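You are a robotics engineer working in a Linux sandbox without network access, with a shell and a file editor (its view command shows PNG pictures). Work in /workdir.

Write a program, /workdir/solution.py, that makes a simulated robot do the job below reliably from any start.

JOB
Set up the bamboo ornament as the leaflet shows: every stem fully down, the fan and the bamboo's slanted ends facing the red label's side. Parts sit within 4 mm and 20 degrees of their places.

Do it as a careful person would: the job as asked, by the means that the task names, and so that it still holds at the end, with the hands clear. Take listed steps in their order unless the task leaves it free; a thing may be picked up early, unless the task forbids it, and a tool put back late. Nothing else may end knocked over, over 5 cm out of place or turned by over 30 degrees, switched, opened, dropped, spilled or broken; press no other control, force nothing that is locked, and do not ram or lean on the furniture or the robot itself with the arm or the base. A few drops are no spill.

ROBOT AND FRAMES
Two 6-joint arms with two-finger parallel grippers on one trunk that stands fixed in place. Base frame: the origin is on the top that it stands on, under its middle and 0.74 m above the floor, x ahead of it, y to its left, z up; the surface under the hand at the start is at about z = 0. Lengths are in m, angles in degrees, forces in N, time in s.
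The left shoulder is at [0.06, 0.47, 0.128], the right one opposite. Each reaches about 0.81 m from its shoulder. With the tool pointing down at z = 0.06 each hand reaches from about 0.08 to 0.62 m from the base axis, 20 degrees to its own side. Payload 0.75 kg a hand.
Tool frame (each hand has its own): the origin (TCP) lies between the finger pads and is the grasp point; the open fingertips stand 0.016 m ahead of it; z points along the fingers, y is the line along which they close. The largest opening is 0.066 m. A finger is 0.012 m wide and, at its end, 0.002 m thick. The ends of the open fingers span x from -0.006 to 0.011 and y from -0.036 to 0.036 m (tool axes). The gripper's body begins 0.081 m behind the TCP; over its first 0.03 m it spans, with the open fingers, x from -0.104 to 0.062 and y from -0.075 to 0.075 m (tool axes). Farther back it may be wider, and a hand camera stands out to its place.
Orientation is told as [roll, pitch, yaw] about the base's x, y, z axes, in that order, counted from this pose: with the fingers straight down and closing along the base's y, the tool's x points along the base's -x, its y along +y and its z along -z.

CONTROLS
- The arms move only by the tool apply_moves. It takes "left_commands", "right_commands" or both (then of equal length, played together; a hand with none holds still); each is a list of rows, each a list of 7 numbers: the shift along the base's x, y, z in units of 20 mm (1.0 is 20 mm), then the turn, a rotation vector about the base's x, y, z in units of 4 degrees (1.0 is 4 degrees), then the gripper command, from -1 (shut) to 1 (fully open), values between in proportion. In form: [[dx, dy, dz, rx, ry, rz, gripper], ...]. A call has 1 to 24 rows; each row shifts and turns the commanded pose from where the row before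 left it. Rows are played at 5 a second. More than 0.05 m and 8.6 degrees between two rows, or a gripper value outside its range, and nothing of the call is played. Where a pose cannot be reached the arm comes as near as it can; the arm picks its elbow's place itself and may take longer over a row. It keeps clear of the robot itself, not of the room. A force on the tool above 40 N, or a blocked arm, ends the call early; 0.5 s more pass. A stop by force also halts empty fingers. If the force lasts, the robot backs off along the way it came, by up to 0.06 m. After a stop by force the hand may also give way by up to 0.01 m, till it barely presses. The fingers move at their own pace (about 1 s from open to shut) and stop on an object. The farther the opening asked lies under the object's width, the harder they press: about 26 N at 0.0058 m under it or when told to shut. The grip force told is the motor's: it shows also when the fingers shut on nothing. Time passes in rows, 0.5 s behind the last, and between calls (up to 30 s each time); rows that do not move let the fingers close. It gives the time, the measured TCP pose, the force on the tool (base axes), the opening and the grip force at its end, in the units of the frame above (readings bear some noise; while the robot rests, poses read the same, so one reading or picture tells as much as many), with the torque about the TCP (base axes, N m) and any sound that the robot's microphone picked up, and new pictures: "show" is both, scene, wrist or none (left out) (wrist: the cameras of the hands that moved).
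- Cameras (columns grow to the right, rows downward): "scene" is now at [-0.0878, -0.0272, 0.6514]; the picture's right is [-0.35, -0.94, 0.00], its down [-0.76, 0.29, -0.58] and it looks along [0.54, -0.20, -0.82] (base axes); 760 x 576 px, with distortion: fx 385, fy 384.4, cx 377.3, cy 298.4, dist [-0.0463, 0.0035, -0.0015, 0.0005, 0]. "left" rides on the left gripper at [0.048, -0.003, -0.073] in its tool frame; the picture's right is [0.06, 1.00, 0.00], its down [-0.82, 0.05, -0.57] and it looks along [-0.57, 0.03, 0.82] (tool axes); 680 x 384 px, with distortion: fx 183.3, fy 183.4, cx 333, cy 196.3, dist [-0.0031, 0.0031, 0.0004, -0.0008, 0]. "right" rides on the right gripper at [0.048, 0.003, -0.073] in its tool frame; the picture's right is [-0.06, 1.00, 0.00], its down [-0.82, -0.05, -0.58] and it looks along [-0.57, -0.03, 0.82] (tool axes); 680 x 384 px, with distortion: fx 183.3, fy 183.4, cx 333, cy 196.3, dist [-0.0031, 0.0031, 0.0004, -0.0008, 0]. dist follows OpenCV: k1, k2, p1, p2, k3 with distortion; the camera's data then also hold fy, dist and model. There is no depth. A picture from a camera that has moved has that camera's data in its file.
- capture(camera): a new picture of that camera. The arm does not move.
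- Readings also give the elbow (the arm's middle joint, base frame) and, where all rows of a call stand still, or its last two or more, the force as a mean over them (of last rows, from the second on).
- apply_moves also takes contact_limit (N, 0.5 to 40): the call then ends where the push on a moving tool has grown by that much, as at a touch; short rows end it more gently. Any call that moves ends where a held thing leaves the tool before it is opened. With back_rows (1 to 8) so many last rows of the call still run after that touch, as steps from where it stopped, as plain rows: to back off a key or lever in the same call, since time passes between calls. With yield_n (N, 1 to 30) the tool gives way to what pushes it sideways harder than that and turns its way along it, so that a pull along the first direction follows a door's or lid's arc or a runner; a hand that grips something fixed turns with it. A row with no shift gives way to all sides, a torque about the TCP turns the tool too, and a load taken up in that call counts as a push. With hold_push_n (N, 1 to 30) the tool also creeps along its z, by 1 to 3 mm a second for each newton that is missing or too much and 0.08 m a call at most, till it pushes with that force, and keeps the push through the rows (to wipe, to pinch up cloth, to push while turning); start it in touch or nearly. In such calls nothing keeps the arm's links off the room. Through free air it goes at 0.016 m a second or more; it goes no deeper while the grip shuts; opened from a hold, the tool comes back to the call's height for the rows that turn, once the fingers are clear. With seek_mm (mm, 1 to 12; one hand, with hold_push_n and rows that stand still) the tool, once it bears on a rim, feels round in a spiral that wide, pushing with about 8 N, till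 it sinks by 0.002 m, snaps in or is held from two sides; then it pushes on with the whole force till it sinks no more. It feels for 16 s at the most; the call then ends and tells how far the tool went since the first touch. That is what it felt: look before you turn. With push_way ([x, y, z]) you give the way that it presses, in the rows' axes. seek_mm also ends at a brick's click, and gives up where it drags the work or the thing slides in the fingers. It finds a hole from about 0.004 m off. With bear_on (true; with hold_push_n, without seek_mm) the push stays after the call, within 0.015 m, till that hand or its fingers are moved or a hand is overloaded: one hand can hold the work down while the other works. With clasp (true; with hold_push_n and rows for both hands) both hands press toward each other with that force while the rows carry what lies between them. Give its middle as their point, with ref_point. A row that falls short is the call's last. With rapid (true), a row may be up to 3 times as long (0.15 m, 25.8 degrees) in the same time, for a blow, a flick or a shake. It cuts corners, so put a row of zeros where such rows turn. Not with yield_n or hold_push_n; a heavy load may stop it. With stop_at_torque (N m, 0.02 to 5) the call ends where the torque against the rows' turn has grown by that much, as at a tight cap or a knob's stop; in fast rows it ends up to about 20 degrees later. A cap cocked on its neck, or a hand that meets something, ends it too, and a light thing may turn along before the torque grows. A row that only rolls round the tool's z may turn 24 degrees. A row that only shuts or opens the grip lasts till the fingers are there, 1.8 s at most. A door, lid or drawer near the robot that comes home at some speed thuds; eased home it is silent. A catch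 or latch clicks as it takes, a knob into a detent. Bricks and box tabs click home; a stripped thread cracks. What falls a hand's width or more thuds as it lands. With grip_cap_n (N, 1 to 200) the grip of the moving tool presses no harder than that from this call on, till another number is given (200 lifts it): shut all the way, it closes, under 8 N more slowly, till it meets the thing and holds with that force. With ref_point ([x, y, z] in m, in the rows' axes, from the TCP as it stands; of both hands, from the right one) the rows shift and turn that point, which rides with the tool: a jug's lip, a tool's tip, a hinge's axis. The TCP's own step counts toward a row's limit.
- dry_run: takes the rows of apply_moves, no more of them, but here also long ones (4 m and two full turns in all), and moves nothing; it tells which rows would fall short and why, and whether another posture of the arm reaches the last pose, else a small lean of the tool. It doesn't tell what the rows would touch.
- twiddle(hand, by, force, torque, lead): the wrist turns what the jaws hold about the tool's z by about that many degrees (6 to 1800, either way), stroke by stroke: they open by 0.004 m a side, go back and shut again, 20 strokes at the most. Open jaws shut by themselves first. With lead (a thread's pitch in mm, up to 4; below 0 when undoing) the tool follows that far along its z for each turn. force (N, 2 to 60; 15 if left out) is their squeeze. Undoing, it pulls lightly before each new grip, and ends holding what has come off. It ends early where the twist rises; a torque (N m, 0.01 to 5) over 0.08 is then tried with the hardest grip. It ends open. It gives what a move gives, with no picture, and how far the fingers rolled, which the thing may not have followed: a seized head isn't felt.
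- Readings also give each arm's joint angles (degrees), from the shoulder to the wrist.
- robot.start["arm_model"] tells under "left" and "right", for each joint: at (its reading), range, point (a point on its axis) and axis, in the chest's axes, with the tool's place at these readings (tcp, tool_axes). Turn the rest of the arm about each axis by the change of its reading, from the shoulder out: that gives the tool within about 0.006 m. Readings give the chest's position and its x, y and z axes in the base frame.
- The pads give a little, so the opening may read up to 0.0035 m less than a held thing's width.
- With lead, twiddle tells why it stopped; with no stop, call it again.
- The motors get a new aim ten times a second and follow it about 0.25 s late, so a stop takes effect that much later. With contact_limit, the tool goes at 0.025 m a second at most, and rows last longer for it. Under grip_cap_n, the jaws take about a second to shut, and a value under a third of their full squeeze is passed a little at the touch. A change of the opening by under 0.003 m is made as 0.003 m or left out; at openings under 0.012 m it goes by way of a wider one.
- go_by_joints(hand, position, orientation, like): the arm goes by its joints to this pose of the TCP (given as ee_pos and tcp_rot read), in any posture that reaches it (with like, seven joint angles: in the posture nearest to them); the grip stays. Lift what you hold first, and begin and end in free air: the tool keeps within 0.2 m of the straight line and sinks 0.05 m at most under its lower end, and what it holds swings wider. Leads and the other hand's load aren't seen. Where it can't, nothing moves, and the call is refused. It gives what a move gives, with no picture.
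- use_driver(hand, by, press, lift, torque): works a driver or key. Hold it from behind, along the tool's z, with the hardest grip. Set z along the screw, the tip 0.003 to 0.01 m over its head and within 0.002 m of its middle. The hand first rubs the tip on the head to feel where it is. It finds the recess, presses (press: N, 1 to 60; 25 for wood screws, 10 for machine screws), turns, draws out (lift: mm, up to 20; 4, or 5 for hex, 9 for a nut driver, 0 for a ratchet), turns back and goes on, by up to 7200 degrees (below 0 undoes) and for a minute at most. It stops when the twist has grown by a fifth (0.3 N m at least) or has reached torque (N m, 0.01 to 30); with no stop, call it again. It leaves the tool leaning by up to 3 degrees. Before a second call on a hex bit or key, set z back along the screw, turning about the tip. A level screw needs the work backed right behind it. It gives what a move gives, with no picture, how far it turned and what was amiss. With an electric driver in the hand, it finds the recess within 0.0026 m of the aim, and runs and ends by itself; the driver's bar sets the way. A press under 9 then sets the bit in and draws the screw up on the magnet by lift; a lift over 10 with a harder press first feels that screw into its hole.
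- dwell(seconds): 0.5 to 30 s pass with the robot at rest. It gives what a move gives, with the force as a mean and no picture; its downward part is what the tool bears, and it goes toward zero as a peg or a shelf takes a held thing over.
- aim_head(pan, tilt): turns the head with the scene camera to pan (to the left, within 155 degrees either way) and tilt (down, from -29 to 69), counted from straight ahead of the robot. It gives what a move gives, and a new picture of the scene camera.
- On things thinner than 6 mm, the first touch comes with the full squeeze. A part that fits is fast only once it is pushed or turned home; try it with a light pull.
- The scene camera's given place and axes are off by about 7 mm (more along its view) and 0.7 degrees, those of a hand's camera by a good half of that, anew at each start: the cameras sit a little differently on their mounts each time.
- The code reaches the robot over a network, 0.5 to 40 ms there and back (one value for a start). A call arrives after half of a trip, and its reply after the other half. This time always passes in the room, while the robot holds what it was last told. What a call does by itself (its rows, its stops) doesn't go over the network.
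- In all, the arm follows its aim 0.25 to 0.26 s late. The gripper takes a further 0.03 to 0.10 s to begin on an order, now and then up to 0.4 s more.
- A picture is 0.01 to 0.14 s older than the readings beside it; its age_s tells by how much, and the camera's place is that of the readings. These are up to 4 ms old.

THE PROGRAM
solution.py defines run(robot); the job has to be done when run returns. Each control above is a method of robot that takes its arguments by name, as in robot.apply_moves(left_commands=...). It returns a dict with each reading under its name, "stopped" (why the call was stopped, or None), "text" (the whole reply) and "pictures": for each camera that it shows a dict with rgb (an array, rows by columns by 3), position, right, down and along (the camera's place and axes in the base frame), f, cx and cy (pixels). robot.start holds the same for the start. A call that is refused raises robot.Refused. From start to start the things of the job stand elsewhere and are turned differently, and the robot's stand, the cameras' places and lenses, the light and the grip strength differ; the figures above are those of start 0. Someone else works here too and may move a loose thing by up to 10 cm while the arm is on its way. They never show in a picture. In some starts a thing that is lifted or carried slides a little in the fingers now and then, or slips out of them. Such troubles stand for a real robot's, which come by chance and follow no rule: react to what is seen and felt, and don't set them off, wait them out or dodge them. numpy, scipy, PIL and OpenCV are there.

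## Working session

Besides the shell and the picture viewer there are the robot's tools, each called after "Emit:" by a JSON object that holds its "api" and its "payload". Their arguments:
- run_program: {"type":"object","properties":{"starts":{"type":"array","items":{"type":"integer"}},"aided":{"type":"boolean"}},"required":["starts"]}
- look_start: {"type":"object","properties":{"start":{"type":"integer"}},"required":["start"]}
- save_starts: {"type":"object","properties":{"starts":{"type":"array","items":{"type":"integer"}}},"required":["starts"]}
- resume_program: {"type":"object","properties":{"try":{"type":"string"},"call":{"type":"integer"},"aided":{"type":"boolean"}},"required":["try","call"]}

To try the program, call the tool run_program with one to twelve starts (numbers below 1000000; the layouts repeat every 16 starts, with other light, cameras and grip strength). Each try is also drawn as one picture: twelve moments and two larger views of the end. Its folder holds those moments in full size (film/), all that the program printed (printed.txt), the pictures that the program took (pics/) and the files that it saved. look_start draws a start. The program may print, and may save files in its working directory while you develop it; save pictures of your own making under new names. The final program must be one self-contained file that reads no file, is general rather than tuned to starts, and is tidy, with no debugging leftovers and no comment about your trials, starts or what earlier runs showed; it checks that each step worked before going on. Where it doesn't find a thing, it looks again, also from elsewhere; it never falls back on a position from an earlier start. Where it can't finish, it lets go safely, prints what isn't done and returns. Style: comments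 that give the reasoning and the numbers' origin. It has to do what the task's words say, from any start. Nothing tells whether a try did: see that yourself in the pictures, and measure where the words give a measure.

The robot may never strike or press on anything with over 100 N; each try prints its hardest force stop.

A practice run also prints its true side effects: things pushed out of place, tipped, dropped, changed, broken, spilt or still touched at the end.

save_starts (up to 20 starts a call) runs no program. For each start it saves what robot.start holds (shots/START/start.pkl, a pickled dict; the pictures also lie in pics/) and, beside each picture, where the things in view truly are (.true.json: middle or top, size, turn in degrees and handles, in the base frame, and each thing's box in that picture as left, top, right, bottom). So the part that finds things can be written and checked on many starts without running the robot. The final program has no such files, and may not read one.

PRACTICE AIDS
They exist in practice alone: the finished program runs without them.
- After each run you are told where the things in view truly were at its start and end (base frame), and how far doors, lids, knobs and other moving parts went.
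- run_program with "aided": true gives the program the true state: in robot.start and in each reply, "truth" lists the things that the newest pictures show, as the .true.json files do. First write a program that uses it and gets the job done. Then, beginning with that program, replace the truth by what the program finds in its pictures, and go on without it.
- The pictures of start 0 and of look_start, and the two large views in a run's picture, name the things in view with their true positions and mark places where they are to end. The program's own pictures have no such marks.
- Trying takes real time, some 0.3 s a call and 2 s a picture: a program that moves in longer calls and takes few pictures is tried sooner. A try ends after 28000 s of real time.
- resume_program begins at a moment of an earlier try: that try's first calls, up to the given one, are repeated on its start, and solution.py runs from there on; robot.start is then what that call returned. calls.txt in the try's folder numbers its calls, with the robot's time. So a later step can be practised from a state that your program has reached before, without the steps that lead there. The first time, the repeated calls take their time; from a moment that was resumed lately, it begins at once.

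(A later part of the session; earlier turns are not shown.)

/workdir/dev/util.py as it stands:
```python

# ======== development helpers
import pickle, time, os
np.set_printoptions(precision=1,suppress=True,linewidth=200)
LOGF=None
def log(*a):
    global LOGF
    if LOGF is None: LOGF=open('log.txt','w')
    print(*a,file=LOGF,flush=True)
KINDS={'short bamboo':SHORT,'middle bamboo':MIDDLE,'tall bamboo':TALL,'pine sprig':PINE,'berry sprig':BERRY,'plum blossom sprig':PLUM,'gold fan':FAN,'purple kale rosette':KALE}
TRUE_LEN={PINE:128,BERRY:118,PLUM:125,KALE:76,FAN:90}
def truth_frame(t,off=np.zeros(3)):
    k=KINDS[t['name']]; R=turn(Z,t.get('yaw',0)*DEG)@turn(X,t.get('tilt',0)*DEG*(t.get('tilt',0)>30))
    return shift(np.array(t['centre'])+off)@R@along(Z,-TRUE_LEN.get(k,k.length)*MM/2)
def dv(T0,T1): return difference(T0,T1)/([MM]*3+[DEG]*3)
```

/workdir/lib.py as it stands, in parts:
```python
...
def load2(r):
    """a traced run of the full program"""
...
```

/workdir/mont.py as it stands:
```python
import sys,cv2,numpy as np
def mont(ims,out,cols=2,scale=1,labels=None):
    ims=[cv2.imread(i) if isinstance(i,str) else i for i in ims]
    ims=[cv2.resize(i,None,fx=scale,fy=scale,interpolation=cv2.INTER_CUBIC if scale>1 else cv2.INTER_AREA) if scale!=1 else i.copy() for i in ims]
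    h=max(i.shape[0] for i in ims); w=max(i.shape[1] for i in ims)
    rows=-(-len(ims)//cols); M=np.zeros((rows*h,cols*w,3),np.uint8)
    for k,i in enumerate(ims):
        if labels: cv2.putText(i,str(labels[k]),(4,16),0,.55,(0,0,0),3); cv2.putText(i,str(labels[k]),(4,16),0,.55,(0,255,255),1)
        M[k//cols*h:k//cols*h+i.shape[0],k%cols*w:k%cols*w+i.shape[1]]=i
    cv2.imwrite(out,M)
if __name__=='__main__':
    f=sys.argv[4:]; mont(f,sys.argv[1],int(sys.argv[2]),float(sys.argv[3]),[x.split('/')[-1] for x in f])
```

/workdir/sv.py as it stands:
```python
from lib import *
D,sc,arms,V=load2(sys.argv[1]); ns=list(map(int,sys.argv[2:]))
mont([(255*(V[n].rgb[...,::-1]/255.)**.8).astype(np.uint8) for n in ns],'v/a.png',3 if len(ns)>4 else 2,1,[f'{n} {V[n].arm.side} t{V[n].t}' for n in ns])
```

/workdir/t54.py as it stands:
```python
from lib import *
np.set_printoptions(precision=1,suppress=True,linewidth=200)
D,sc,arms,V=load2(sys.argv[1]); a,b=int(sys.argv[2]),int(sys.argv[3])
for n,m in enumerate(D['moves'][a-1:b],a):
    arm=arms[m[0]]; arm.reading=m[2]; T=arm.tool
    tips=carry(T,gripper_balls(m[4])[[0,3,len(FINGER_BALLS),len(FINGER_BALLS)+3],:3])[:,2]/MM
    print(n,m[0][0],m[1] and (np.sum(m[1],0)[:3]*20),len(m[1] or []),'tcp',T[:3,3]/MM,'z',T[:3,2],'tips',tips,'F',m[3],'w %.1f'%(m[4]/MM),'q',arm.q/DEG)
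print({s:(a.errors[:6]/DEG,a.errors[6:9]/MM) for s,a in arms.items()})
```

```bash
cd /workdir && for s in 69 73; do echo "## $s"; grep -n -B9 -A2 "STOPPED" runs/018_start$s/log.txt | cut -c1-200; done; python t54.py 018_start69 33 38 | cut -c1-200;  python t54.py 018_start73 33 38 | cut -c1-200; python t54.py 018_start69 82 88 | cut -c1-200
```

```text
## 69
26-[96 c25 cpu33 r83355] pick ('right', 'short bamboo', 'h86 t40 d-7 az140', 'TRUE [2.1 0.4 0.1] tilt 0/0 yaw -118.0/-116')
27-      fit#48 short [15] 1.04/206  [-1.1  0.7  0.2  0.5  0.5 -1.4] TRUE [ 1.1 -0.3 -0.1] tilt 0/1 yaw -118.0/-117 col 0.44
28-       settle [-1.7 -1.4  2.7 -1.4  1.6 -1. ] 1 [-0.3 -1.7  1.8 -0.   0.2 -0.1]
29-       settle [-0.3 -0.2  0.7  0.2  0.1  0. ] 0 [-0.3 -0.2  0.7  0.2  0.1  0. ]
30-       shut 26.0 27.1
31-      fit#49 short [16] 0.79/212  [-0.1  0.3 -0.1 -0.6  0.2 -0.2] TRUE [ 1.6 -0.  -0.9] tilt 1/1 yaw -118.0/-117
32-     pick -> width 26.0 force [ 0.7  7.3 -3.7]
33-     seating -> cost 0.5
34-[143 c36 cpu34 r83408] insert ('right', 'turned 0')
35:   STOPPED stopped in row 5 (right hand): the held thing left the tool; the commanded pose is now the measured one 145.6 call 37 0.0 [-2.  -6.6 -2.7]
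36-[146 c37 cpu34 r83412] recover ('TROUBLE', Trouble('the right arm was stopped: stopped in row 5 (right hand): the held thing left the tool; the commanded pose is now the measured one'), [0.0, 0.066
37-[147 c38 cpu34 r83413] search 
--
88-      fit#83 short [31, 30] 0.94/443  [-0.1 -0.4  0.5  0.1 -0.3 -0.5] TRUE [-0.7  0.8  0. ] tilt 0/0 yaw -83.0/-83 col 0.25
89-     verify -> short  z 0.5 yaw -1
90-[246 c77 cpu53 r83577] fill ================ 1 middle bamboo
91-     first_grasp -> cost 0.4
92-[246 c77 cpu54 r83578] pick ('right', 'middle bamboo', 'h116 t10 d0 az20', 'TRUE [0.7 0.8 0.2] tilt 0/0 yaw 2.0/2')
93-      fit#84 middl [32] 0.75/222  [ 0.3 -0.2 -0.9 -0.4  0.3 -1.5] TRUE [0.3 0.9 1.1] tilt 0/1 yaw 2.0/1 col 0.10
94-       settle [ 0.6 -0.5 -1.  -0.6 -0.4 -1.4] 1 [-0.1  0.7  0.8 -0.3 -0.1 -0.4]
95-       settle [-1.   0.4 -1.  -0.  -0.1  0.2] 0 [-1.   0.4 -1.  -0.  -0.1  0.2]
96-       shut 26.0 26.9
97:   STOPPED stopped in row 5 (right hand): the held thing left the tool; the commanded pose is now the measured one 263.8 call 85 0.0108 [ 5.  12.7  5.9]
98-[264 c85 cpu55 r83601] recover ('TROUBLE', Trouble('the right arm was stopped: stopped in row 5 (right hand): the held thing left the tool; the commanded pose is now the measured one'), [0.0108, 0.
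99-     seating -> cost 1.5
100-[265 c86 cpu55 r83604] insert ('right', 'turned 0')
101:   STOPPED stopped in row 7 (right hand): the held thing left the tool; the commanded pose is now the measured one 268.1 call 87 0.0 [1.6 1.8 0.9]
102-[268 c87 cpu55 r83609] recover ('TROUBLE', Trouble('the right arm was stopped: stopped in row 7 (right hand): the held thing left the tool; the commanded pose is now the measured one'), [0.0, 0.06
103-[270 c88 cpu55 r83612] search 
## 73
22-       stands [((83, 64), array([361.6,  45.1])), ((64, 64), array([ 339.8, -358.4]))] leaflet (array([ 494.9, -235.9]), -99)
23-     survey -> ([0.38, 0.32, 0.27, 0.39, 0.34, 0.3, 0.33, 0.5, 0.37, 0.37, 0.28, 0.24, 0.36, 0.31], array([ 304.4, -177.6]), np.float64(-160.04958186468437), [array([ 1.8,  0.3, -0.2, -3.6, -1.9,  
24-[103 c27 cpu35 r83356] fill ================ 0 short bamboo
25-     first_grasp -> cost 3.1
26-[103 c27 cpu35 r83357] pick ('right', 'short bamboo', 'h86 t40 d-7 az140', 'TRUE [ 1.8 -1.1  0.6] tilt 0/1 yaw -152.0/-150')
27-      fit#52 short [15] 1.06/218  [ 0.6 -0.3  0.4  0.2 -0.1 -1.7] TRUE [ 2.4 -1.1  0.2] tilt 0/1 yaw -152.0/-151 col 0.57
28-       settle [-0.9 -0.7  4.1 -1.7  0.9 -1.1] 1 [-0.1 -0.7  1.3  0.2  0.3  0.4]
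29-       settle [-0.7  0.7  0.6 -0.1 -0.1 -0.2] 0 [-0.7  0.7  0.6 -0.1 -0.1 -0.2]
30-       shut 26.1 26.0
31:   STOPPED stopped in row 5 (right hand): the held thing left the tool; the commanded pose is now the measured one 150.9 call 37 0.0 [ 4.2 12.2  1.9]
32-[151 c37 cpu36 r83403] recover ('TROUBLE', Trouble('the right arm was stopped: stopped in row 5 (right hand): the held thing left the tool; the commanded pose is now the measured one'), [0.0, 0.066
33-[152 c38 cpu36 r83404] search 
33 r [0. 0. 0.] 1 tcp [250.2  72.4  97.3] z [ 0.6  0.3 -0.8] tips [87.  81.5 87.1 81.5] F [-2.2 -7.2 -0.3] w 26.0 q [ 81.8  33.   76.1 -42.6  55.4  78.7]
34 r [-5.9  0.2 52.5] 5 tcp [250.9  71.4 134.7] z [ 0.6  0.2 -0.8] tips [124.4 118.8 124.6 119.1] F [ 0.7  0.4 -5.1] w 26.0 q [ 81.8  31.   72.1 -40.3  60.6  74.2]
35 r [-0.2 -0.1  4.5] 1 tcp [250.4  71.2 138.9] z [ 0.6  0.2 -0.8] tips [128.5 123.  128.8 123.2] F [-0.2  2.7 -4.4] w 26.0 q [ 81.8  30.8  71.6 -39.9  61.1  73.7]
36 r [0. 0. 0.] 2 tcp [249.3  72.5 141.1] z [ 0.6  0.3 -0.8] tips [130.8 125.3 130.9 125.4] F [ 0.7  7.3 -3.7] w 26.0 q [ 81.8  30.6  71.5 -39.7  60.8  73.3]
37 r [  60.8 -144.3   95.4] 16 tcp [253.7  76.4 199.4] z [ 0.6  0.2 -0.7] tips [189.4 183.7 189.5 183.8] F [-2.  -6.6 -2.7] w 0.0 q [ 82.1  30.3  61.5 -38.9  69.4  65.8]
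38 r None 0 tcp [253.8  76.5 199.5] z [ 0.6  0.2 -0.7] tips [189.5 183.8 189.6 183.9] F [-1.2 -6.1 -2.3] w 0.0 q [ 82.   30.3  61.6 -38.8  69.3  65.8]
{'right': (array([ 1.7,  0.2, -0. , -3.7, -0.8,  1.7]), array([-1. , -0.5, -0.1])), 'left': (array([ 1.8, -0.2, -0.1, -4.2,  2. , -5.6]), array([ 1. ,  0.5, -0.5]))}
33 r [-6.5  5.4  6.6] 1 tcp [363.4  44.1 130.9] z [ 0.6 -0.1 -0.8] tips [120.7 115.2 120.5 115. ] F [ -6.  -16.9  -3.2] w 40.0 q [ 71.7  49.1  40.2 -40.   86.1  84.7]
34 r [ 19.9  -6.7 -23.4] 3 tcp [378.2  43.3 113.6] z [ 0.6 -0.1 -0.8] tips [103.3  97.9 103.1  97.6] F [0.2 2.  2.7] w 40.0 q [ 70.3  50.3  41.2 -40.   83.1  84.6]
35 r [ 13.2  -4.3 -15.7] 3 tcp [392.3  39.8  97.7] z [ 0.6 -0.1 -0.8] tips [87.5 81.9 87.4 81.8] F [0.6 2.6 3.1] w 40.0 q [ 68.9  51.2  42.8 -40.6  80.4  85.1]
36 r [0. 0. 0.] 1 tcp [392.3  39.8  96.3] z [ 0.6 -0.1 -0.8] tips [86.1 80.6 86.1 80.6] F [-2.5 -5.1  1.7] w 26.1 q [ 69.   51.2  43.  -40.7  80.3  85.2]
37 r [-3.7  3.8 45.7] 5 tcp [391.2  39.8 133.6] z [ 0.6 -0.1 -0.8] tips [123.4 117.8 123.4 117.8] F [ 4.2 12.2  1.9] w 0.0 q [ 69.1  51.4  35.5 -40.2  86.2  80. ]
38 r None 0 tcp [391.2  39.8 133.4] z [ 0.6 -0.1 -0.8] tips [123.2 117.6 123.2 117.6] F [ 5.4 13.3  1.8] w 0.0 q [ 69.1  51.3  35.8 -40.2  86.   80. ]
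{'right': (array([ 1.8,  0.3, -0.2, -3.6, -1.9,  3.6]), array([-0.7,  2. ,  0.3])), 'left': (array([ 0.4,  0.1,  0.3,  1.4,  1.3, -0.3]), array([ 0.7, -2. ,  0.6]))}
82 r [  7.6  -2.6 -30. ] 3 tcp [271.4  21.5 139.4] z [ 0.2  0.  -1. ] tips [124.6 123.2 125.2 123.8] F [-0.4  1.5  3.4] w 56.0 q [69.4 33.4 58.4 -7.5 82.5 49. ]
83 r [  4.    0.4 -18. ] 2 tcp [275.7  22.4 122.5] z [ 0.2  0.1 -1. ] tips [107.8 106.3 108.3 106.8] F [0.2 1.2 3.1] w 56.0 q [69.1 34.  60.6 -7.7 79.4 49.3]
84 r [0. 0. 0.] 1 tcp [276.   21.5 119.5] z [ 0.2  0.  -1. ] tips [104.8 103.4 105.2 103.8] F [-3.9 -9.  -0.7] w 26.0 q [69.  34.3 60.6 -7.6 79.5 49.3]
85 r [-0.3  2.1 46.2] 5 tcp [276.3  22.5 160.2] z [ 0.2  0.  -1. ] tips [145.6 144.2 145.7 144.3] F [ 5.  12.7  5.9] w 10.8 q [69.  34.2 53.  -7.5 87.  48.3]
86 r None 0 tcp [276.4  22.5 160.3] z [ 0.2  0.1 -1. ] tips [145.7 144.3 145.8 144.4] F [2.3 9.  4.2] w 10.8 q [69.  34.1 53.2 -7.5 86.7 48.3]
87 r [  -1.7 -138.    37.6] 19 tcp [283.9 -27.  184.9] z [ 0.1 -0.1 -1. ] tips [170.4 169.  170.4 169.1] F [1.6 1.8 0.9] w 0.0 q [66.7 28.2 58.4 -9.1 92.7 78. ]
88 r None 0 tcp [284.  -27.  184.9] z [ 0.1 -0.1 -1. ] tips [170.4 169.  170.4 169.1] F [1.7 0.6 1.1] w 0.0 q [66.7 28.2 58.4 -9.1 92.7 77.9]
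{'right': (array([ 1.7,  0.2, -0. , -3.7, -0.8,  1.7]), array([-1. , -0.5, -0.1])), 'left': (array([ 1.8, -0.2, -0.1, -4.2,  2. , -5.6]), array([ 1. ,  0.5, -0.5]))}
```

```bash
cd /workdir && grep -n "find gold\|search\|no way" runs/018_start69/log.txt | cut -c1-130 | sed -n 1,40p; python - <<'E'
from lib import *
D,sc,arms,V=load2('018_start69')
print([(n,d['tag'][:6]) for n,d in enumerate(D['views']) if 386<d['call']<420])
E
```

```text
8:    find gold fan 15 0.82/196 [199.2   7.1   6.1] [ 0. -0.  1.]
37:[147 c38 cpu34 r83413] search 
103:[270 c88 cpu55 r83612] search 
210:[485 c191 cpu91 r83910] recover ('TROUBLE', Trouble('no way was found to take the pine sprig'), [0.042, 0.066])
211:[485 c191 cpu91 r83910] search 
249:[558 c215 cpu101 r83987] search 
416:[897 c390 cpu147 r84429] search 
429:    find gold fan 5 0.28/271 [214.1 -43.   28.3] [0.1 0.  1. ]
430:    find gold fan 8 0.70/104 [270.6 -87.7  33.7] [ 0. -0.  1.]
442:[980 c407 cpu165 r84514] search 
466:[1029 c418 cpu173 r84561] search 
494:[1128 c438 cpu188 r84657] search 
508:    find gold fan 5 0.77/47 [270.8 -85.6  34.4] [0. 0. 1.]
520:[1169 c447 cpu197 r84703] search 
544:[1213 c455 cpu205 r84749] search 
568:[1256 c464 cpu213 r84794] search 
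593:[1294 c472 cpu222 r84839] search 
618:[1337 c482 cpu232 r84884] search 
642:[1380 c491 cpu240 r84927] search 
667:[1429 c502 cpu249 r84979] search 
691:[1474 c512 cpu255 r85028] search 
716:[1526 c522 cpu263 r85081] search 
730:    find gold fan 5 None None None
731:    find gold fan 8 None None None
732:    find gold fan 11 0.68/92 [270.6 -87.   34.3] [-0.  0.  1.]
744:[1626 c542 cpu280 r85193] search 
768:[1664 c550 cpu286 r85234] search 
[(126, 'search'), (127, 'search'), (128, 'search'), (129, 'search'), (130, 'search'), (131, 'take_s'), (132, 'take_s'), (133, 'take_s'), (134, 'search'), (135, 'search'), (136, 'search'), (137, 'search'), (138, 'search')]
```

View /workdir/runs/018_start69/film.png

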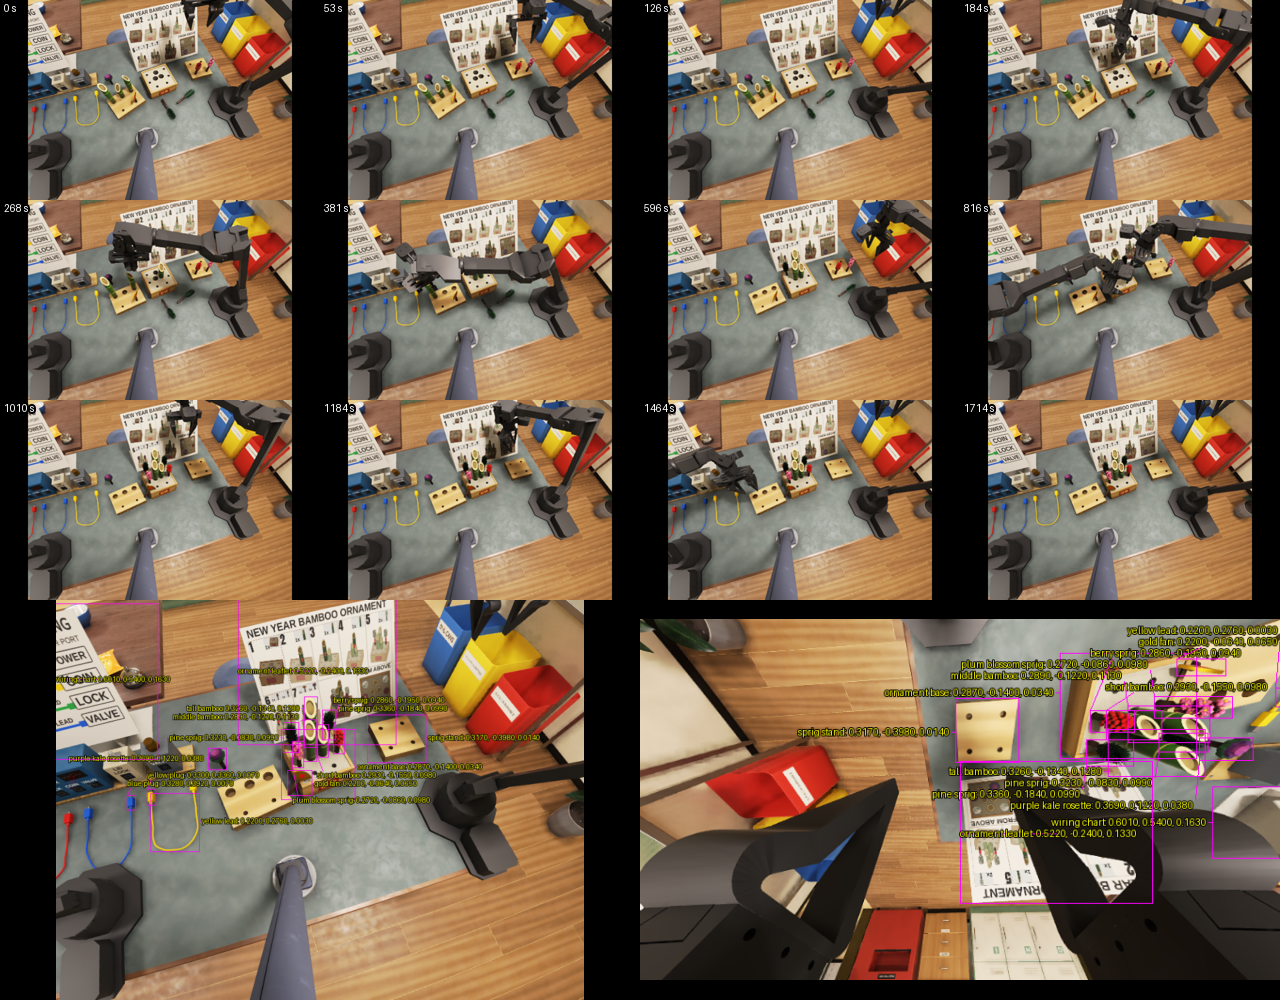

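```bash
cd /workdir && sed -n '416,470p' runs/018_start69/log.txt | grep -v "^       [a-z]* .*\[" | cut -c1-170; python sv.py 018_start69 126 127 128 129 130 131 132 133 134
```

```text
[897 c390 cpu147 r84429] search 
      fit#239 block [126, 129, 128, 127, 130] 0.23/410  [-3.9  3.1  0.   0.   0.  -6. ] 
      fit#240 short [126, 127, 128, 129, 130] 0.79/65  [-0.1 -0.5  0.1  0.5  0.  -0.7] TRUE [-0.2  0.8 -0.1] tilt 0/1 yaw -83.0/-83 col 0.09
      fit#241 middl [126, 127, 128, 129, 130] 0.48/156  [-0.5  0.6 -0.1  0.5  1.1 -1.6] TRUE [-1.  -0.2  0.4] tilt 0/1 yaw -90.0/-91 col 0.19
      fit#242 tall  [126, 127, 128, 129, 130] 0.89/145  [ 0.9  0.4 -0.4 -0.5 -0.3  1.1] TRUE [-0.8  1.1  0.4] tilt 0/0 yaw -88.0/-86 col 0.22
      fit#243 pine  [126, 127, 128, 129, 130] 0.53/52  [-0.1 -0.2  0.3 -0.1  0.4  0. ] TRUE [-0.1  0.3 -0.7] tilt 0/1 yaw 32.0/58 col 0.40
      fit#244 pine  [126, 127, 128, 129, 130] 0.38/4  [ 0.   0.1  0.  -0.   0.   0. ] TRUE [-1.2  0.6 -1.2] tilt 0/0 yaw 86.0/-152 col -0.01
      fit#245 berry [126, 127, 128, 129, 130] 1.03/77  [ 0.  -0.1  1.   0.2  0.1  0. ] TRUE [-0.6  0.6 -1.6] tilt 0/0 yaw 41.0/-132 col 0.33
      fit#246 plum  [126, 127, 128, 129, 130] 0.74/136  [-0.1  0.3  1.3 -0.3 -0.1  0. ] TRUE [ 0.3  0.2 -0.6] tilt 0/1 yaw 152.0/-2 col 0.25
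      fit#247 kale  [126, 127, 128, 129, 130] 1.43/152  [ 0.4  0.3 -0.4 -0.2  0.1  0. ] TRUE [ 2.9 -0.4 -0.4] tilt 0/0 yaw -60.0/-22 col 0.46
      fit#248 block [126, 127, 128, 129, 130] 0.62/382  [ 0.6 -0.6  0.   0.   0.  -0. ] 
      fit#249 block [126, 127, 128, 129, 130] 0.94/613  [0.4 0.2 0.  0.  0.  0.2] 
[949 c402 cpu157 r84483] take_stock 5
    find gold fan 5 0.28/271 [214.1 -43.   28.3] [0.1 0.  1. ]
    find gold fan 8 0.70/104 [270.6 -87.7  33.7] [ 0. -0.  1.]
     take_stock -> 
[980 c407 cpu165 r84514] search 
      fit#266 short [134, 135, 136, 137, 138] 0.23/33  [ 0.  -0.1 -0.1 -0.6  0.4  5.2] TRUE [-0.7  0.9  0.2] tilt 0/1 yaw -83.0/-78 col -0.21
      fit#267 middl [134, 135, 136, 137, 138] 0.56/75  [ 0.5  0.4  0.1  0.3  0.2 -1.1] TRUE [-0.9  0.6  0.2] tilt 0/0 yaw -90.0/-91 col 0.26
      fit#268 tall  [134, 135, 136, 137, 138] 0.57/136  [ 0.3 -0.8 -0.9 -1.1  1.   0.6] TRUE [0.4 0.7 0.9] tilt 0/1 yaw -88.0/-86 col 0.20
      fit#269 pine  [134, 135, 136, 137, 138] 0.25/51  [ 0.1  0.  -0.   0.1 -0.   0. ] TRUE [-0.2 -0.1 -0.3] tilt 0/0 yaw 32.0/58 col 0.51
      fit#270 pine  [134, 135, 136, 137, 138] 0.63/62  [ 0.3 -0.1 -0.2 -0.1 -0.1  0. ] TRUE [-0.8  0.6 -1. ] tilt 0/0 yaw 86.0/-152 col 0.32
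      fit#271 berry [134, 135, 136, 137, 138] 0.22/43  [ 0.1 -0.  -0.  -0.1 -0.1  0. ] TRUE [-0.4  0.7 -0.6] tilt 0/0 yaw 41.0/-132 col 0.26
      fit#272 plum  [134, 135, 136, 137, 138] 0.64/42  [-0.   0.1 -0.1  0.1 -0.   0. ] TRUE [0.1 0.3 0.9] tilt 0/0 yaw 152.0/-2 col 0.01
      fit#273 gold  [134, 135, 136, 137, 138] 0.20/17  [-0.2 -0.3  0.1 -0.1  0.1  0. ] TRUE [-51.7  22.9 -14.7] tilt 34/1 yaw -107.0/-83 col -0.18
      fit#274 kale  [134, 135, 136, 137, 138] 1.26/109  [ 0.5 -0.   0.1  0.2 -0.2  0. ] TRUE [ 2.3 -0.5 -0.8] tilt 0/0 yaw -60.0/-22 col 0.29
      fit#275 block [134, 135, 136, 137, 138] 0.78/540  [ 0.8 -0.1  0.   0.   0.  -0.1] 
      fit#276 block [134, 135, 136, 137, 138] 0.77/467  [ 0.6 -0.2  0.   0.   0.   0.1] 
[1029 c418 cpu173 r84560] take_stock 5
     take_stock -> 
[1029 c418 cpu173 r84561] search 
      fit#279 block [142, 139, 143, 141, 140] 0.53/529  [1.8 1.1 0.  0.  0.  1.8] 
      fit#280 short [139, 140, 141, 142, 143] 0.25/43  [-0.1 -0.8 -0.2 -0.8  0.1  0.2] TRUE [0.1 0.9 0.2] tilt 0/1 yaw -83.0/-83 col -0.01
      fit#281 middl [139, 140, 141, 142, 143] 0.60/109  [ 1.7 -0.2 -0.8  0.4  0.2  0.9] TRUE [-0.4  1.9  1.1] tilt 0/0 yaw -90.0/-89 col 0.21
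      fit#282 tall  [139, 140, 141, 142, 143] 0.79/101  [ 0.7  0.3 -0.5  0.   0.5 -2.9] TRUE [-0.7  1.1  0.5] tilt 0/1 yaw -88.0/-90 col 0.04
```

View /workdir/v/a.png

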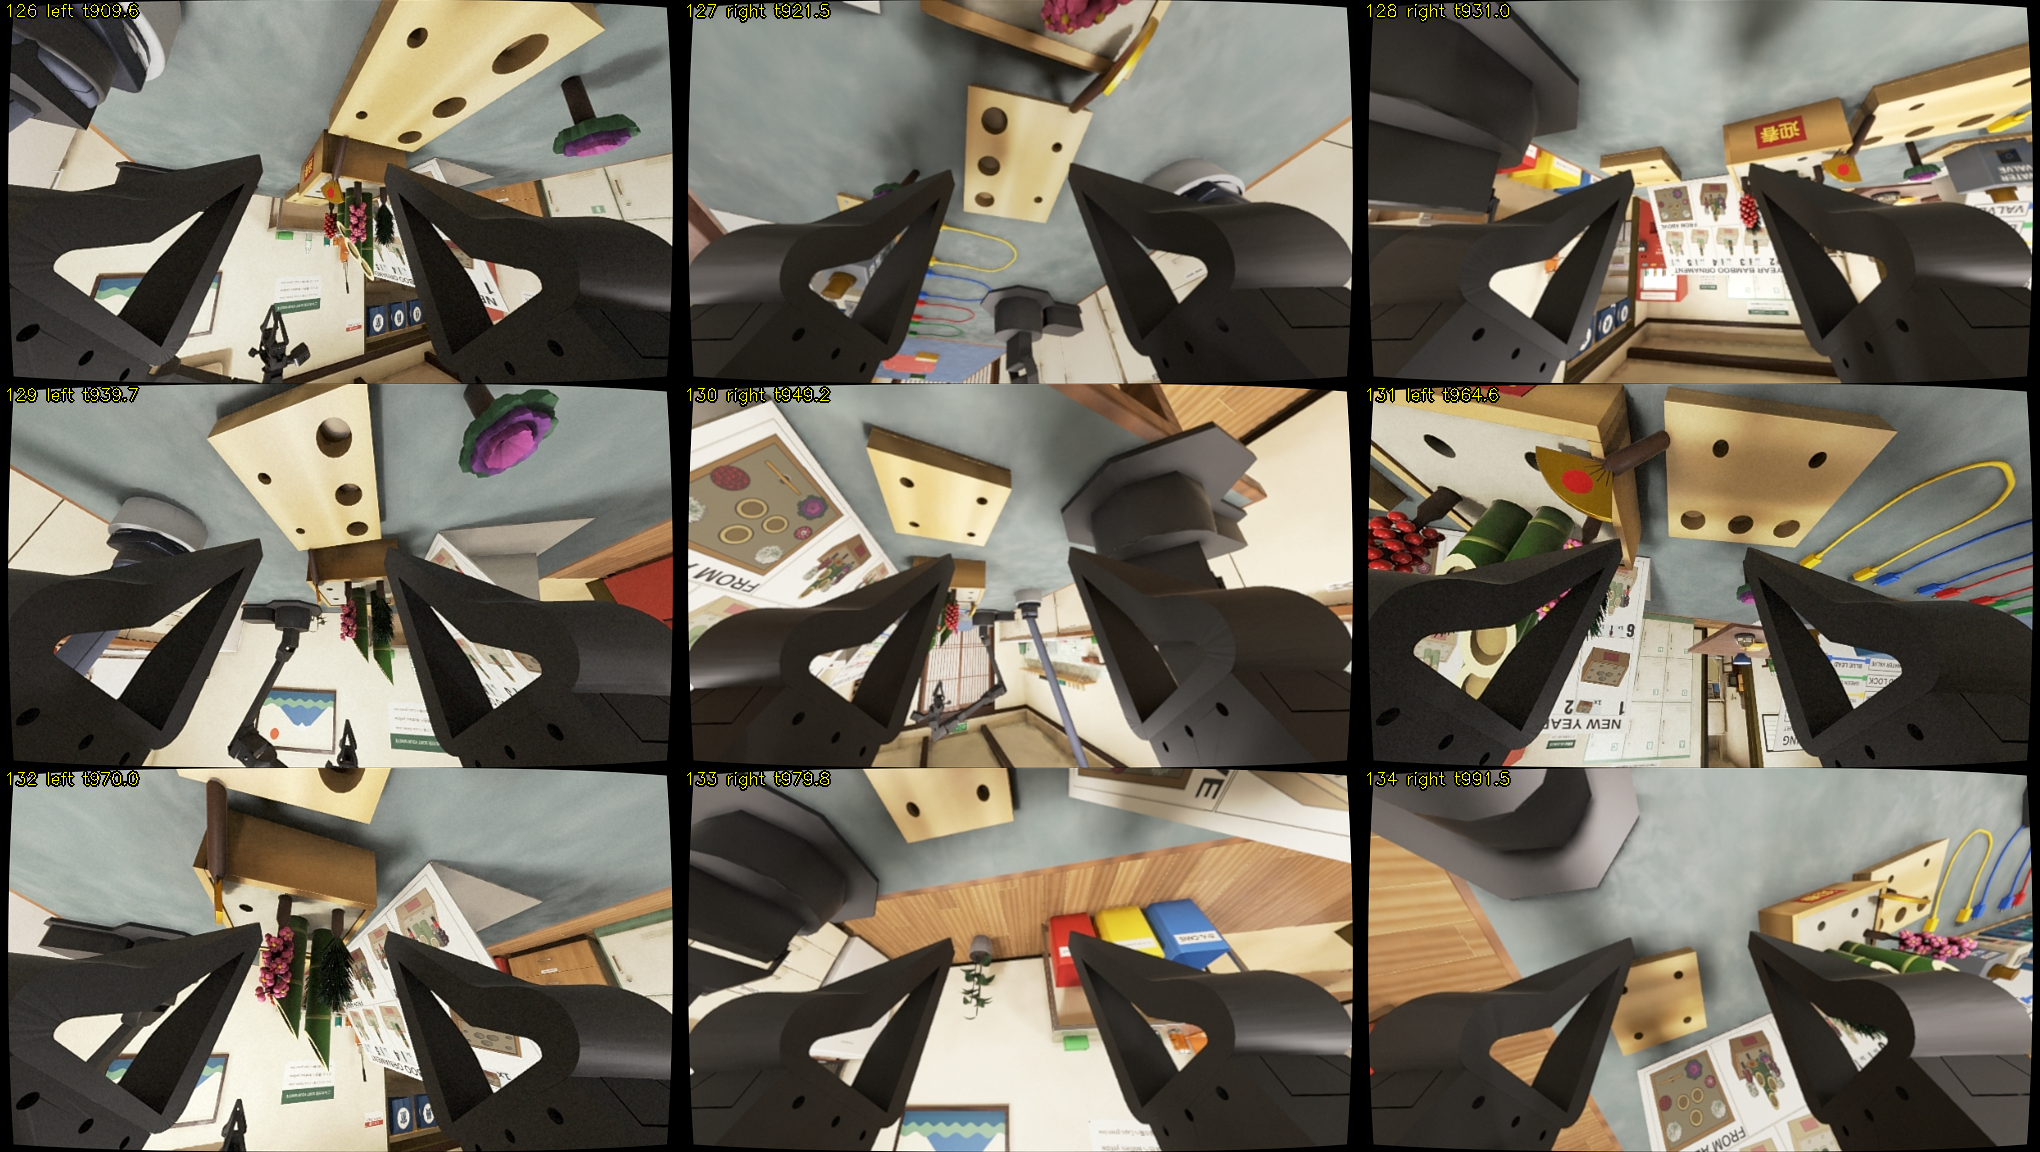

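```bash
cd /workdir && grep -n "fill =\|TROUBLE\|put_down\|DROP\|inspect\|LOST\|hand_over\|pick (" runs/018_start65/log.txt | cut -c1-190 | sed -n '14,90p'
```

```text
169:   DROP pine sprig foot [ 351.1 -246.    32.7] axis [ 0.5 -0.8 -0. ] call 190
170:[473 c193 cpu70 r83834] recover ('TROUBLE', Trouble('the pine sprig has slipped out of the fingers'), [0.0, 0.0659])
196:[513 c204 cpu78 r83882] pick ('right', 'pine sprig', 'h82 t60 d-7 az170', 'TRUE [ 0.4  0.9 -1.1] tilt 90/89 yaw -142.0/-169')
230:[582 c238 cpu86 r83983] fill ================ 5 berry sprig
232:[582 c238 cpu87 r83983] pick ('right', 'berry sprig', 'h98 t10 d0 az160', 'TRUE [ 0.6  0.  -0.5] tilt 6/6 yaw -120.0/101')
254:[635 c268 cpu92 r84059] fill ================ 6 plum blossom sprig
256:[635 c268 cpu93 r84060] pick ('right', 'plum blossom sprig', 'h111 t0 d0 az320', 'TRUE [ 1.6  2.  -0.5] tilt 15/15 yaw -120.0/106')
265:   DROP plum blossom sprig foot [ 375.  -403.1  128.7] axis [ 0.1 -0.1  1. ] call 279
267:[664 c282 cpu94 r84088] recover ('TROUBLE', Trouble('the plum blossom sprig has slipped out of the fingers'), [0.0, 0.0659])
293:[703 c293 cpu102 r84138] pick ('right', 'plum blossom sprig', 'h41 t60 d-12 az250', 'TRUE [-3.   1.3  1.6] tilt 90/96 yaw -140.0/40')
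327:[781 c346 cpu108 r84248] fill ================ 7 gold fan
329:[781 c346 cpu109 r84249] pick ('right', 'gold fan', 'h80 t0 d0 az0', 'TRUE [-1.1 -3.4  0. ] tilt 0/7 yaw -54.0/-53')
419:[876 c412 cpu129 r84410] recover ('TROUBLE', Trouble('the gold fan did not go into its hole'), [0.003, 0.0655])
446:[919 c427 cpu139 r84484] recover ('TROUBLE', Unseen('the gold fan is not seen in the fingers'), [0.003, 0.0644])
447:[922 c428 cpu139 r84489] put_down 
489:[1140 c477 cpu189 r84735] pick ('right', 'gold fan', 'h35 t60 d-12 az260', 'TRUE [-8.2  8.2 -0.2] tilt 90/89 yaw -159.0/21')
559:[1264 c565 cpu200 r84912] recover ('TROUBLE', Trouble('the gold fan did not go into its hole'), [0.0104, 0.0659])
560:[1265 c566 cpu200 r84913] put_down 
589:[1343 c588 cpu213 r84997] pick ('right', 'gold fan', 'h35 t70 d-12 az260', 'TRUE [-7.2  7.4  0.2] tilt 90/90 yaw 22.0/-158')
659:[1452 c668 cpu227 r85170] recover ('TROUBLE', Trouble('the gold fan did not go into its hole'), [0.0104, 0.0659])
717:[1551 c750 cpu236 r85333] recover ('TROUBLE', Trouble('the gold fan did not go into its hole'), [0.01, 0.0659])
722:[1569 c757 cpu238 r85362] recover ('TROUBLE', Trouble('the base has been moved'), [0.01, 0.0659])
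723:[1571 c758 cpu238 r85364] put_down 
749:[1632 c774 cpu245 r85424] pick ('left', 'gold fan', 'h35 t80 d-12 az270', 'TRUE [-0.4  0.3 -0.2] tilt 94/93 yaw -159.0/21')
777:[1691 c806 cpu250 r85495] fill ================ 8 kale rosette
779:[1691 c806 cpu251 r85496] pick ('right', 'kale rosette', 'h62 t90 d-7 az20', 'TRUE [-39.4  29.1 -10.9] tilt 76/101 yaw -168.0/43')
790:[1709 c815 cpu252 r85510] hand_over 
791:[1720 c818 cpu254 r85522] pick ('left', 'kale rosette', 'h16 t180 d0 az280', 'TRUE [48.9 -6.4  0.9] tilt 89/87 yaw -96.0/-26')
799:[1740 c828 cpu256 r85548] recover ('TROUBLE', Trouble('the fingers did not close on the kale rosette'), [0.04, 0.0318])
801:[1742 c829 cpu256 r85549] hand_over 
802:[1758 c832 cpu261 r85570] pick ('left', 'kale rosette', 'h16 t180 d0 az10', 'TRUE [ 42.  -24.5   2.2] tilt 90/87 yaw -122.0/46')
810:[1774 c840 cpu263 r85589] recover ('TROUBLE', Trouble('the fingers did not close on the kale rosette'), [0.04, 0.0318])
812:[1775 c841 cpu264 r85590] hand_over 
813:[1794 c845 cpu266 r85609] pick ('left', 'kale rosette', 'h16 t180 d0 az180', 'TRUE [ -9.  -35.9 -30.9] tilt 49/129 yaw -148.0/71')
821:[1807 c853 cpu267 r85626] recover ('TROUBLE', Trouble('the fingers did not close on the kale rosette'), [0.04, 0.0318])
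822:[1809 c854 cpu267 r85628] put_down 
847:[1874 c873 cpu276 r85724] pick ('left', 'kale rosette', 'h16 t70 d-12 az200', 'TRUE [0.7 0.4 0.8] tilt 77/76 yaw -107.0/114')
855:[1893 c883 cpu276 r85751] hand_over 
856:[1901 c885 cpu279 r85766] pick ('right', 'kale rosette', 'h62 t30 d-7 az10', 'TRUE [ 0.2 -0.9 -0.5] tilt 29/30 yaw 94.0/18')
867:   DROP kale rosette foot [366.5 -99.5  89. ] axis [-0.2  0.   1. ] call 897
868:[1929 c900 cpu281 r85815] recover ('TROUBLE', Trouble('the kale rosette has slipped out of the fingers'), [0.0, 0.0655])
894:[1971 c911 cpu297 r85874] pick ('left', 'kale rosette', 'h62 t110 d-7 az100', 'TRUE [ 0.3  0.1 -0.6] tilt 76/77 yaw -158.0/-120')
902:[2001 c920 cpu297 r85904] hand_over 
903:[2008 c921 cpu300 r85914] pick ('right', 'kale rosette', 'h62 t10 d-7 az180', 'TRUE [ 0.1 -0.1 -0.7] tilt 86/87 yaw 128.0/141')
930:[2073 c954 cpu309 r86015] inspect 
941:     inspect -> [3]
942:[2109 c963 cpu314 r86057] fill ================ 3 pine sprig
```

```bash
cd /workdir && sed -n '310,400p' runs/018_start65/log.txt | cut -c1-220
```

```text
     sight -> foot [ 0.5 -0.  13.2] axis [-0.1 -0.3]
     lower (-0.1 -0.1 10.3|2.7) (0.1 0.2 4.4|2.4) (0.0 -0.6 0.8|2.1) (-0.0 -0.6 0.5|7.7) (-0.7 0.8 0.5|-3.2)
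      fit#160 plum  [108, 109] 1.04/62 BLIND [ 0.  -0.1 -0.4  0.1 -0.   0. ] TRUE [-1.1  2.4 -1. ] tilt 4/1 yaw 177.0/49
     sight -> foot [-0.6  1.   0.5] axis [-0.4 -0.4]
       settle [ 0.4 -0.5 -1.5 -0.1  0.4 -0.1] 0 [ 0.4 -0.5 -1.5 -0.1  0.4 -0.1]
     lower (0.5 -1.1 9.0|1.8) (0.6 -0.8 5.0|3.4) (0.7 -0.6 1.4|3.0) (0.6 -0.2 0.0|5.2) (0.7 -0.0 -0.0|7.4) (-0.0 1.3 -0.5|-2.5)
      fit#161 plum  [110, 111] 0.81/132 BLIND [ 0.  -0.8  1.7 -0.  -0.   0. ] TRUE [-0.7  2.6 -2.9] tilt 3/1 yaw 177.0/49
      fit#162 plum  [110, 111] 0.95/127  [-2.1 -0.8  1.3 -0.1 -3.5  0. ] TRUE [ 0.8 -0.1 -2.5] tilt 3/3 yaw 177.0/49
      fit#163 plum  [110, 111] 0.94/127  [-2.2 -0.8  1.6 -0.2 -3.5  0. ] TRUE [ 0.7 -0.1 -2.8] tilt 3/3 yaw 177.0/49
      fit#164 plum  [110, 111] 0.94/127  [-2.2 -0.8  1.4 -0.2 -3.8  0. ] TRUE [ 0.7 -0.2 -2.5] tilt 3/3 yaw 177.0/49
     sight -> foot [-0.2  1.3  2.1] axis [-1.9  2.2]
       settle [ 2.5 -1.4 -2.8 -0.1 -2.9 -0.3] 1 [-0.4 -0.3 -1.  -0.1 -0.9  0. ]
     lower (-0.9 0.3 8.1|1.3) (0.0 -0.6 6.2|3.3) (0.1 -0.6 2.1|2.3) (-0.2 0.1 -0.4|1.0) (-0.1 0.8 -2.9|3.6) (-0.2 0.8 -7.3|2.8) (0.0 0.7 -11.5|4.5) (0.0 0.7 -17.0|3.3)
      fit#165 plum  [112, 113] 1.03/86 BLIND [-0.   0.5  0.2  0.4  0.   0. ] TRUE [ 0.3  0.1 -2. ] tilt 1/1 yaw 177.0/49
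     sight -> foot [  0.6   1.  -17.5] axis [-0.8 -0.1]
      fit#166 plum  [114, 115] 1.01/123  [-0.1  0.1  1.5 -0.5  0.   0. ] TRUE [ 0.4 -0.7 -1. ] tilt 0/1 yaw 167.0/49 col 0.06
     verify -> plum   z 1.5 yaw -130
[781 c346 cpu108 r84248] fill ================ 7 gold fan
     first_grasp -> cost 1.3
[781 c346 cpu109 r84249] pick ('right', 'gold fan', 'h80 t0 d0 az0', 'TRUE [-1.1 -3.4  0. ] tilt 0/7 yaw -54.0/-53')
      fit#167 gold  [116] 0.80/50  [ 0.5  2.9  0.1 -0.6 -0.6 -0.7] TRUE [-3.7 -4.3 -0.5] tilt 0/7 yaw -54.0/-54 col -0.25
       settle [ 0.1 -4.   2.7 -0.4  0.2 -1. ] 1 [ 0.7  0.2 -4.3 -0.3  0.3  0. ]
       settle [-0.1 -0.1 -0.1  0.  -0.2 -0. ] 0 [-0.1 -0.1 -0.1  0.  -0.2 -0. ]
       shut 3.0 26.1
      fit#168 gold  [117] 0.57/18  [ 0.1 -0.6 -0.1  0.2 -0.1 -2.7] TRUE [ 0.9 -1.1 -0.7] tilt 4/6 yaw -53.0/-56
      fit#169 gold  [117] 1.10/14  [ 0.6 -2.6 -0.5  2.7 -4.5 -7.1] TRUE [-0.4  1.8 -0.3] tilt 4/10 yaw -53.0/-61
      fit#170 gold  [117] 1.19/15  [ 0.6 -2.6 -0.6  2.7 -4.4 -7.3] TRUE [-0.4  1.8 -0.2] tilt 4/10 yaw -53.0/-61
      fit#171 gold  [117] 1.17/15  [ 0.6 -2.4 -0.6  2.6 -4.4 -6.9] TRUE [-0.4  1.8 -0.2] tilt 4/9 yaw -53.0/-61
     pick -> width 3.0 force [ 2.5  4.8 -6. ]
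     seating -> cost 1.5
[800 c356 cpu110 r84268] insert ('right', 'turned 180')
      fit#172 block [119, 118] 0.17/184  [1.9 0.6 0.  0.  0.  0.9] 
      base False [0. 0. 0.]
      fit#173 gold  [118, 119] 0.74/109  [ 0.6 -0.2 -0.4 -0.3 -0.7 -5.8] TRUE [ 0.5 -0.5 -0.8] tilt 1/0 yaw -1.0/-7
      fit#174 gold  [118, 119] 0.73/103  [  0.1  -2.5  -0.5   2.8  -1.  -12.4] TRUE [ 0.6  0.  -0.7] tilt 1/3 yaw -1.0/-13
      fit#175 gold  [118, 119] 0.74/109  [  0.8  -0.3  -0.4  -0.3  -0.5 -10.4] TRUE [ 0.4 -0.5 -0.8] tilt 1/0 yaw -1.0/-11
      fit#176 gold  [118, 119] 0.74/100  [  0.4  -2.1  -0.5   2.4  -0.8 -12.5] TRUE [ 0.5 -0.2 -0.7] tilt 1/3 yaw -1.0/-13
     sight -> foot [-0.  -1.  25.8] axis [-0.1  0.2]
       settle [ 0.2 -0.7 -3.8  0.1 -0.1  6. ] 1 [ 0.5  0.3 -1.9  0.   0.2  0.3]
      fit#177 block [120, 121] 0.21/89  [ 0.6 -2.2  0.   0.   0.   0.1] 
      base False [0. 0. 0.]
      fit#178 gold  [120, 121] 0.65/103  [-1.  -0.1  0.   0.1 -0.8  4.6] TRUE [ 0.5 -0.5 -0.5] tilt 1/1 yaw 5.0/4
      fit#179 gold  [120, 121] 0.69/101  [-1.4 -0.5  0.   0.9 -1.4  6.1] TRUE [ 0.6 -0.5 -0.5] tilt 1/2 yaw 5.0/5
      fit#180 gold  [120, 121] 0.70/108  [-1.2 -0.4  0.1  0.8 -1.3  5.5] TRUE [ 0.5 -0.6 -0.6] tilt 1/2 yaw 5.0/5
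      fit#181 gold  [120, 121] 0.70/108  [-1.3 -0.4  0.1  0.8 -1.3  5.3] TRUE [ 0.5 -0.6 -0.6] tilt 1/2 yaw 5.0/5
     sight -> foot [ 1.8  1.7 13.6] axis [-1.1 -0.7]
     lower (1.6 0.4 9.8|2.7) (1.9 0.5 9.5|6.6) (2.2 0.5 9.3|11.3) (0.9 -0.4 11.4|-1.7)
      fit#182 block [123, 122] 0.15/294  [-3.6 -3.7  0.   0.   0.  -0.6] 
      base False [0. 0. 0.]
      fit#183 gold  [122, 123] 0.69/103  [-0.3 -0.1  0.7  0.5 -0.5  0.3] TRUE [ 0.9 -0.5 -0.6] tilt 2/3 yaw 5.0/4
      fit#184 gold  [122, 123] 0.69/103  [-0.5 -0.8  0.7  1.4 -0.7 -1.5] TRUE [ 0.9 -0.3 -0.6] tilt 2/4 yaw 5.0/2
      fit#185 gold  [122, 123] 0.70/105  [-0.3 -0.8  0.5  1.1 -0.4 -1.3] TRUE [ 0.9 -0.2 -0.4] tilt 2/4 yaw 5.0/2
      fit#186 gold  [122, 123] 0.70/104  [-0.8 -1.1  0.7  1.8 -1.1  0.5] TRUE [ 1.  -0.2 -0.6] tilt 2/5 yaw 5.0/4
     sight -> foot [ 1.4  1.  12.7] axis [-2.5 -2.3]
       settle [ 1.9 -2.1 -0.5 -2.1 -2.6 -4.7] 1 [-1.3 -0.3  1.7  0.3  0.  -0.5]
     lower (1.3 -0.1 10.0|17.7) (1.3 0.7 9.8|22.2) (1.1 -0.3 10.2|-0.1)
      fit#187 block [125, 124] 0.15/251  [-13.    0.3   0.    0.    0.    0. ] 
      fit#188 gold  [124, 125] 0.69/79  [ 0.8  0.6  1.5 -0.3 -0.3 -0.5] TRUE [-0.9 -0.6 -2.5] tilt 3/1 yaw 0.0/-1
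      fit#189 gold  [124, 125] 0.63/82  [ 1.9  1.8  1.7 -2.   1.1 -1.8] TRUE [-1.2 -0.9 -2.8] tilt 3/3 yaw 0.0/-2
      fit#190 gold  [124, 125] 0.65/86  [ 2.6  2.2  2.2 -2.3  1.7 -5.3] TRUE [-1.5 -1.1 -3.3] tilt 3/3 yaw 0.0/-6
      fit#191 gold  [124, 125] 0.65/83  [ 2.1  2.1  3.8 -2.2  1.2 -6.3] TRUE [-1.3 -1.1 -4.8] tilt 3/3 yaw 0.0/-7
     sight -> foot [-0.  -1.5 11.6] axis [-0.2  0.6]
       settle [-0.3 -1.3  0.5  0.6 -0.2  0.4] 0 [-0.3 -1.3  0.5  0.6 -0.2  0.4]
     lower (1.5 0.2 11.3|22.7) (1.5 1.1 11.1|29.1) (1.4 0.9 11.3|7.9)
      fit#192 block [127, 126] 0.34/244  [ 0.4 -5.9  0.   0.   0.  -5.9] 
      fit#193 gold  [126, 127] 0.59/84  [-0.9 -0.3 -1.1 -1.7  0.6 -1.7] TRUE [ 0.9  0.5 -1.2] tilt 2/1 yaw 0.0/-3
      fit#194 gold  [126, 127] 0.65/87  [ 1.5  2.1 -0.3 -5.3  4.6  2.8] TRUE [ 0.6  0.2 -2.2] tilt 2/6 yaw 0.0/1
      fit#195 gold  [126, 127] 0.64/84  [-0.3 -0.1 -1.2 -2.1  1.4 -3.2] TRUE [ 0.8  0.5 -1.1] tilt 2/2 yaw 0.0/-5
      fit#196 gold  [126, 127] 0.64/83  [-0.2  0.5 -0.8 -2.7  1.5 -4.7] TRUE [ 0.8  0.3 -1.5] tilt 2/3 yaw 0.0/-6
     sight -> foot [-0.4 -1.7 10.2] axis [-0.2  1.5]
       settle [ 0.5 -0.   1.8  1.4 -0.2  2.5] 1 [ 0.2 -0.5  1.6  0.7  0.  -0. ]
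     lower (-0.2 -0.7 10.0|24.0) (-0.3 0.3 9.8|30.8) (-0.2 -0.4 10.3|9.0)
      fit#197 block [129, 128] 0.14/260  [1.4 1.  0.  0.  0.  4.5] 
      fit#198 gold  [128, 129] 0.64/82  [-0.5 -0.3 -0.2 -1.3  0.5 -0.7] TRUE [ 1.5  1.5 -1. ] tilt 1/1 yaw 3.0/-1
      fit#199 gold  [128, 129] 0.66/84  [-0.3  0.2 -0.1 -2.   1.   0.7] TRUE [ 1.6  1.4 -1.1] tilt 1/2 yaw 3.0/0
      fit#200 gold  [128, 129] 0.68/81  [-1.1 -0.8 -0.4 -0.9  0.1  1.4] TRUE [ 1.8  1.8 -0.9] tilt 1/1 yaw 3.0/1
      fit#201 gold  [128, 129] 0.67/88  [ 0.4  1.  -0.1 -2.9  1.8  1.3] TRUE [ 1.3  1.  -1.2] tilt 1/3 yaw 3.0/1
     sight -> foot [-1.4 -2.8 10. ] axis [0.4 1.2]
       settle [ 0.8 -1.2  2.   1.2  0.5  0.6] 0 [ 0.8 -1.2  2.   1.2  0.5  0.6]
     lower (-0.7 -1.3 9.4|21.5) (0.3 0.1 9.4|30.6) (0.4 0.3 9.7|15.3)
      fit#202 block [131, 130] 0.35/247  [-1.  -2.2  0.   0.   0.  -7. ] 
      fit#203 gold  [130, 131] 0.66/90  [-0.2 -0.1 -0.9 -0.8 -0.4 -0.9] TRUE [0.8 1.2 0.2] tilt 4/2 yaw 3.0/-2
      fit#204 gold  [130, 131] 0.65/91  [-0.1  0.2 -0.9 -1.2 -0.1  0.1] TRUE [0.8 1.2 0.2] tilt 4/2 yaw 3.0/-1
      fit#205 gold  [130, 131] 0.64/92  [-0.7 -0.5 -1.3 -1.4  0.4 -2. ] TRUE [1.6 2.1 0.6] tilt 4/3 yaw 3.0/-3
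      fit#206 gold  [130, 131] 0.65/90  [-0.3  0.  -1.  -1.1 -0.2 -0.2] TRUE [0.9 1.3 0.3] tilt 4/2 yaw 3.0/-1
     sight -> foot [ 0.9 -0.9  8.9] axis [-0.1  1.8]
       settle [-1.5  0.7  3.1  2.5  0.3  1.6] 1 [-1.8 -0.2  3.2  0.6  0.2  0.2]
     lower (1.8 -0.0 8.4|20.3) (1.7 0.8 8.4|24.4) (1.8 1.6 8.3|27.5) (1.4 1.5 8.6|4.8)
      fit#207 block [133, 132] 0.18/270  [-0.7  1.2  0.   0.   0.   7.4] 
      fit#208 gold  [132, 133] 0.49/91  [ 0.2 -0.3  0.6 -0.1  1.7 -0.2] TRUE [ 1.3  1.7 -0.2] tilt 2/1 yaw 4.0/-1
      fit#209 gold  [132, 133] 0.51/91  [ 0.9  0.3  1.9 -0.8  2.4  1.8] TRUE [ 1.1  1.5 -1.6] tilt 2/2 yaw 4.0/1
```

```bash
cd /workdir && python sv.py 018_start65 114 115 118 119 120 121 124 125 133
```

```text
(no output)
```

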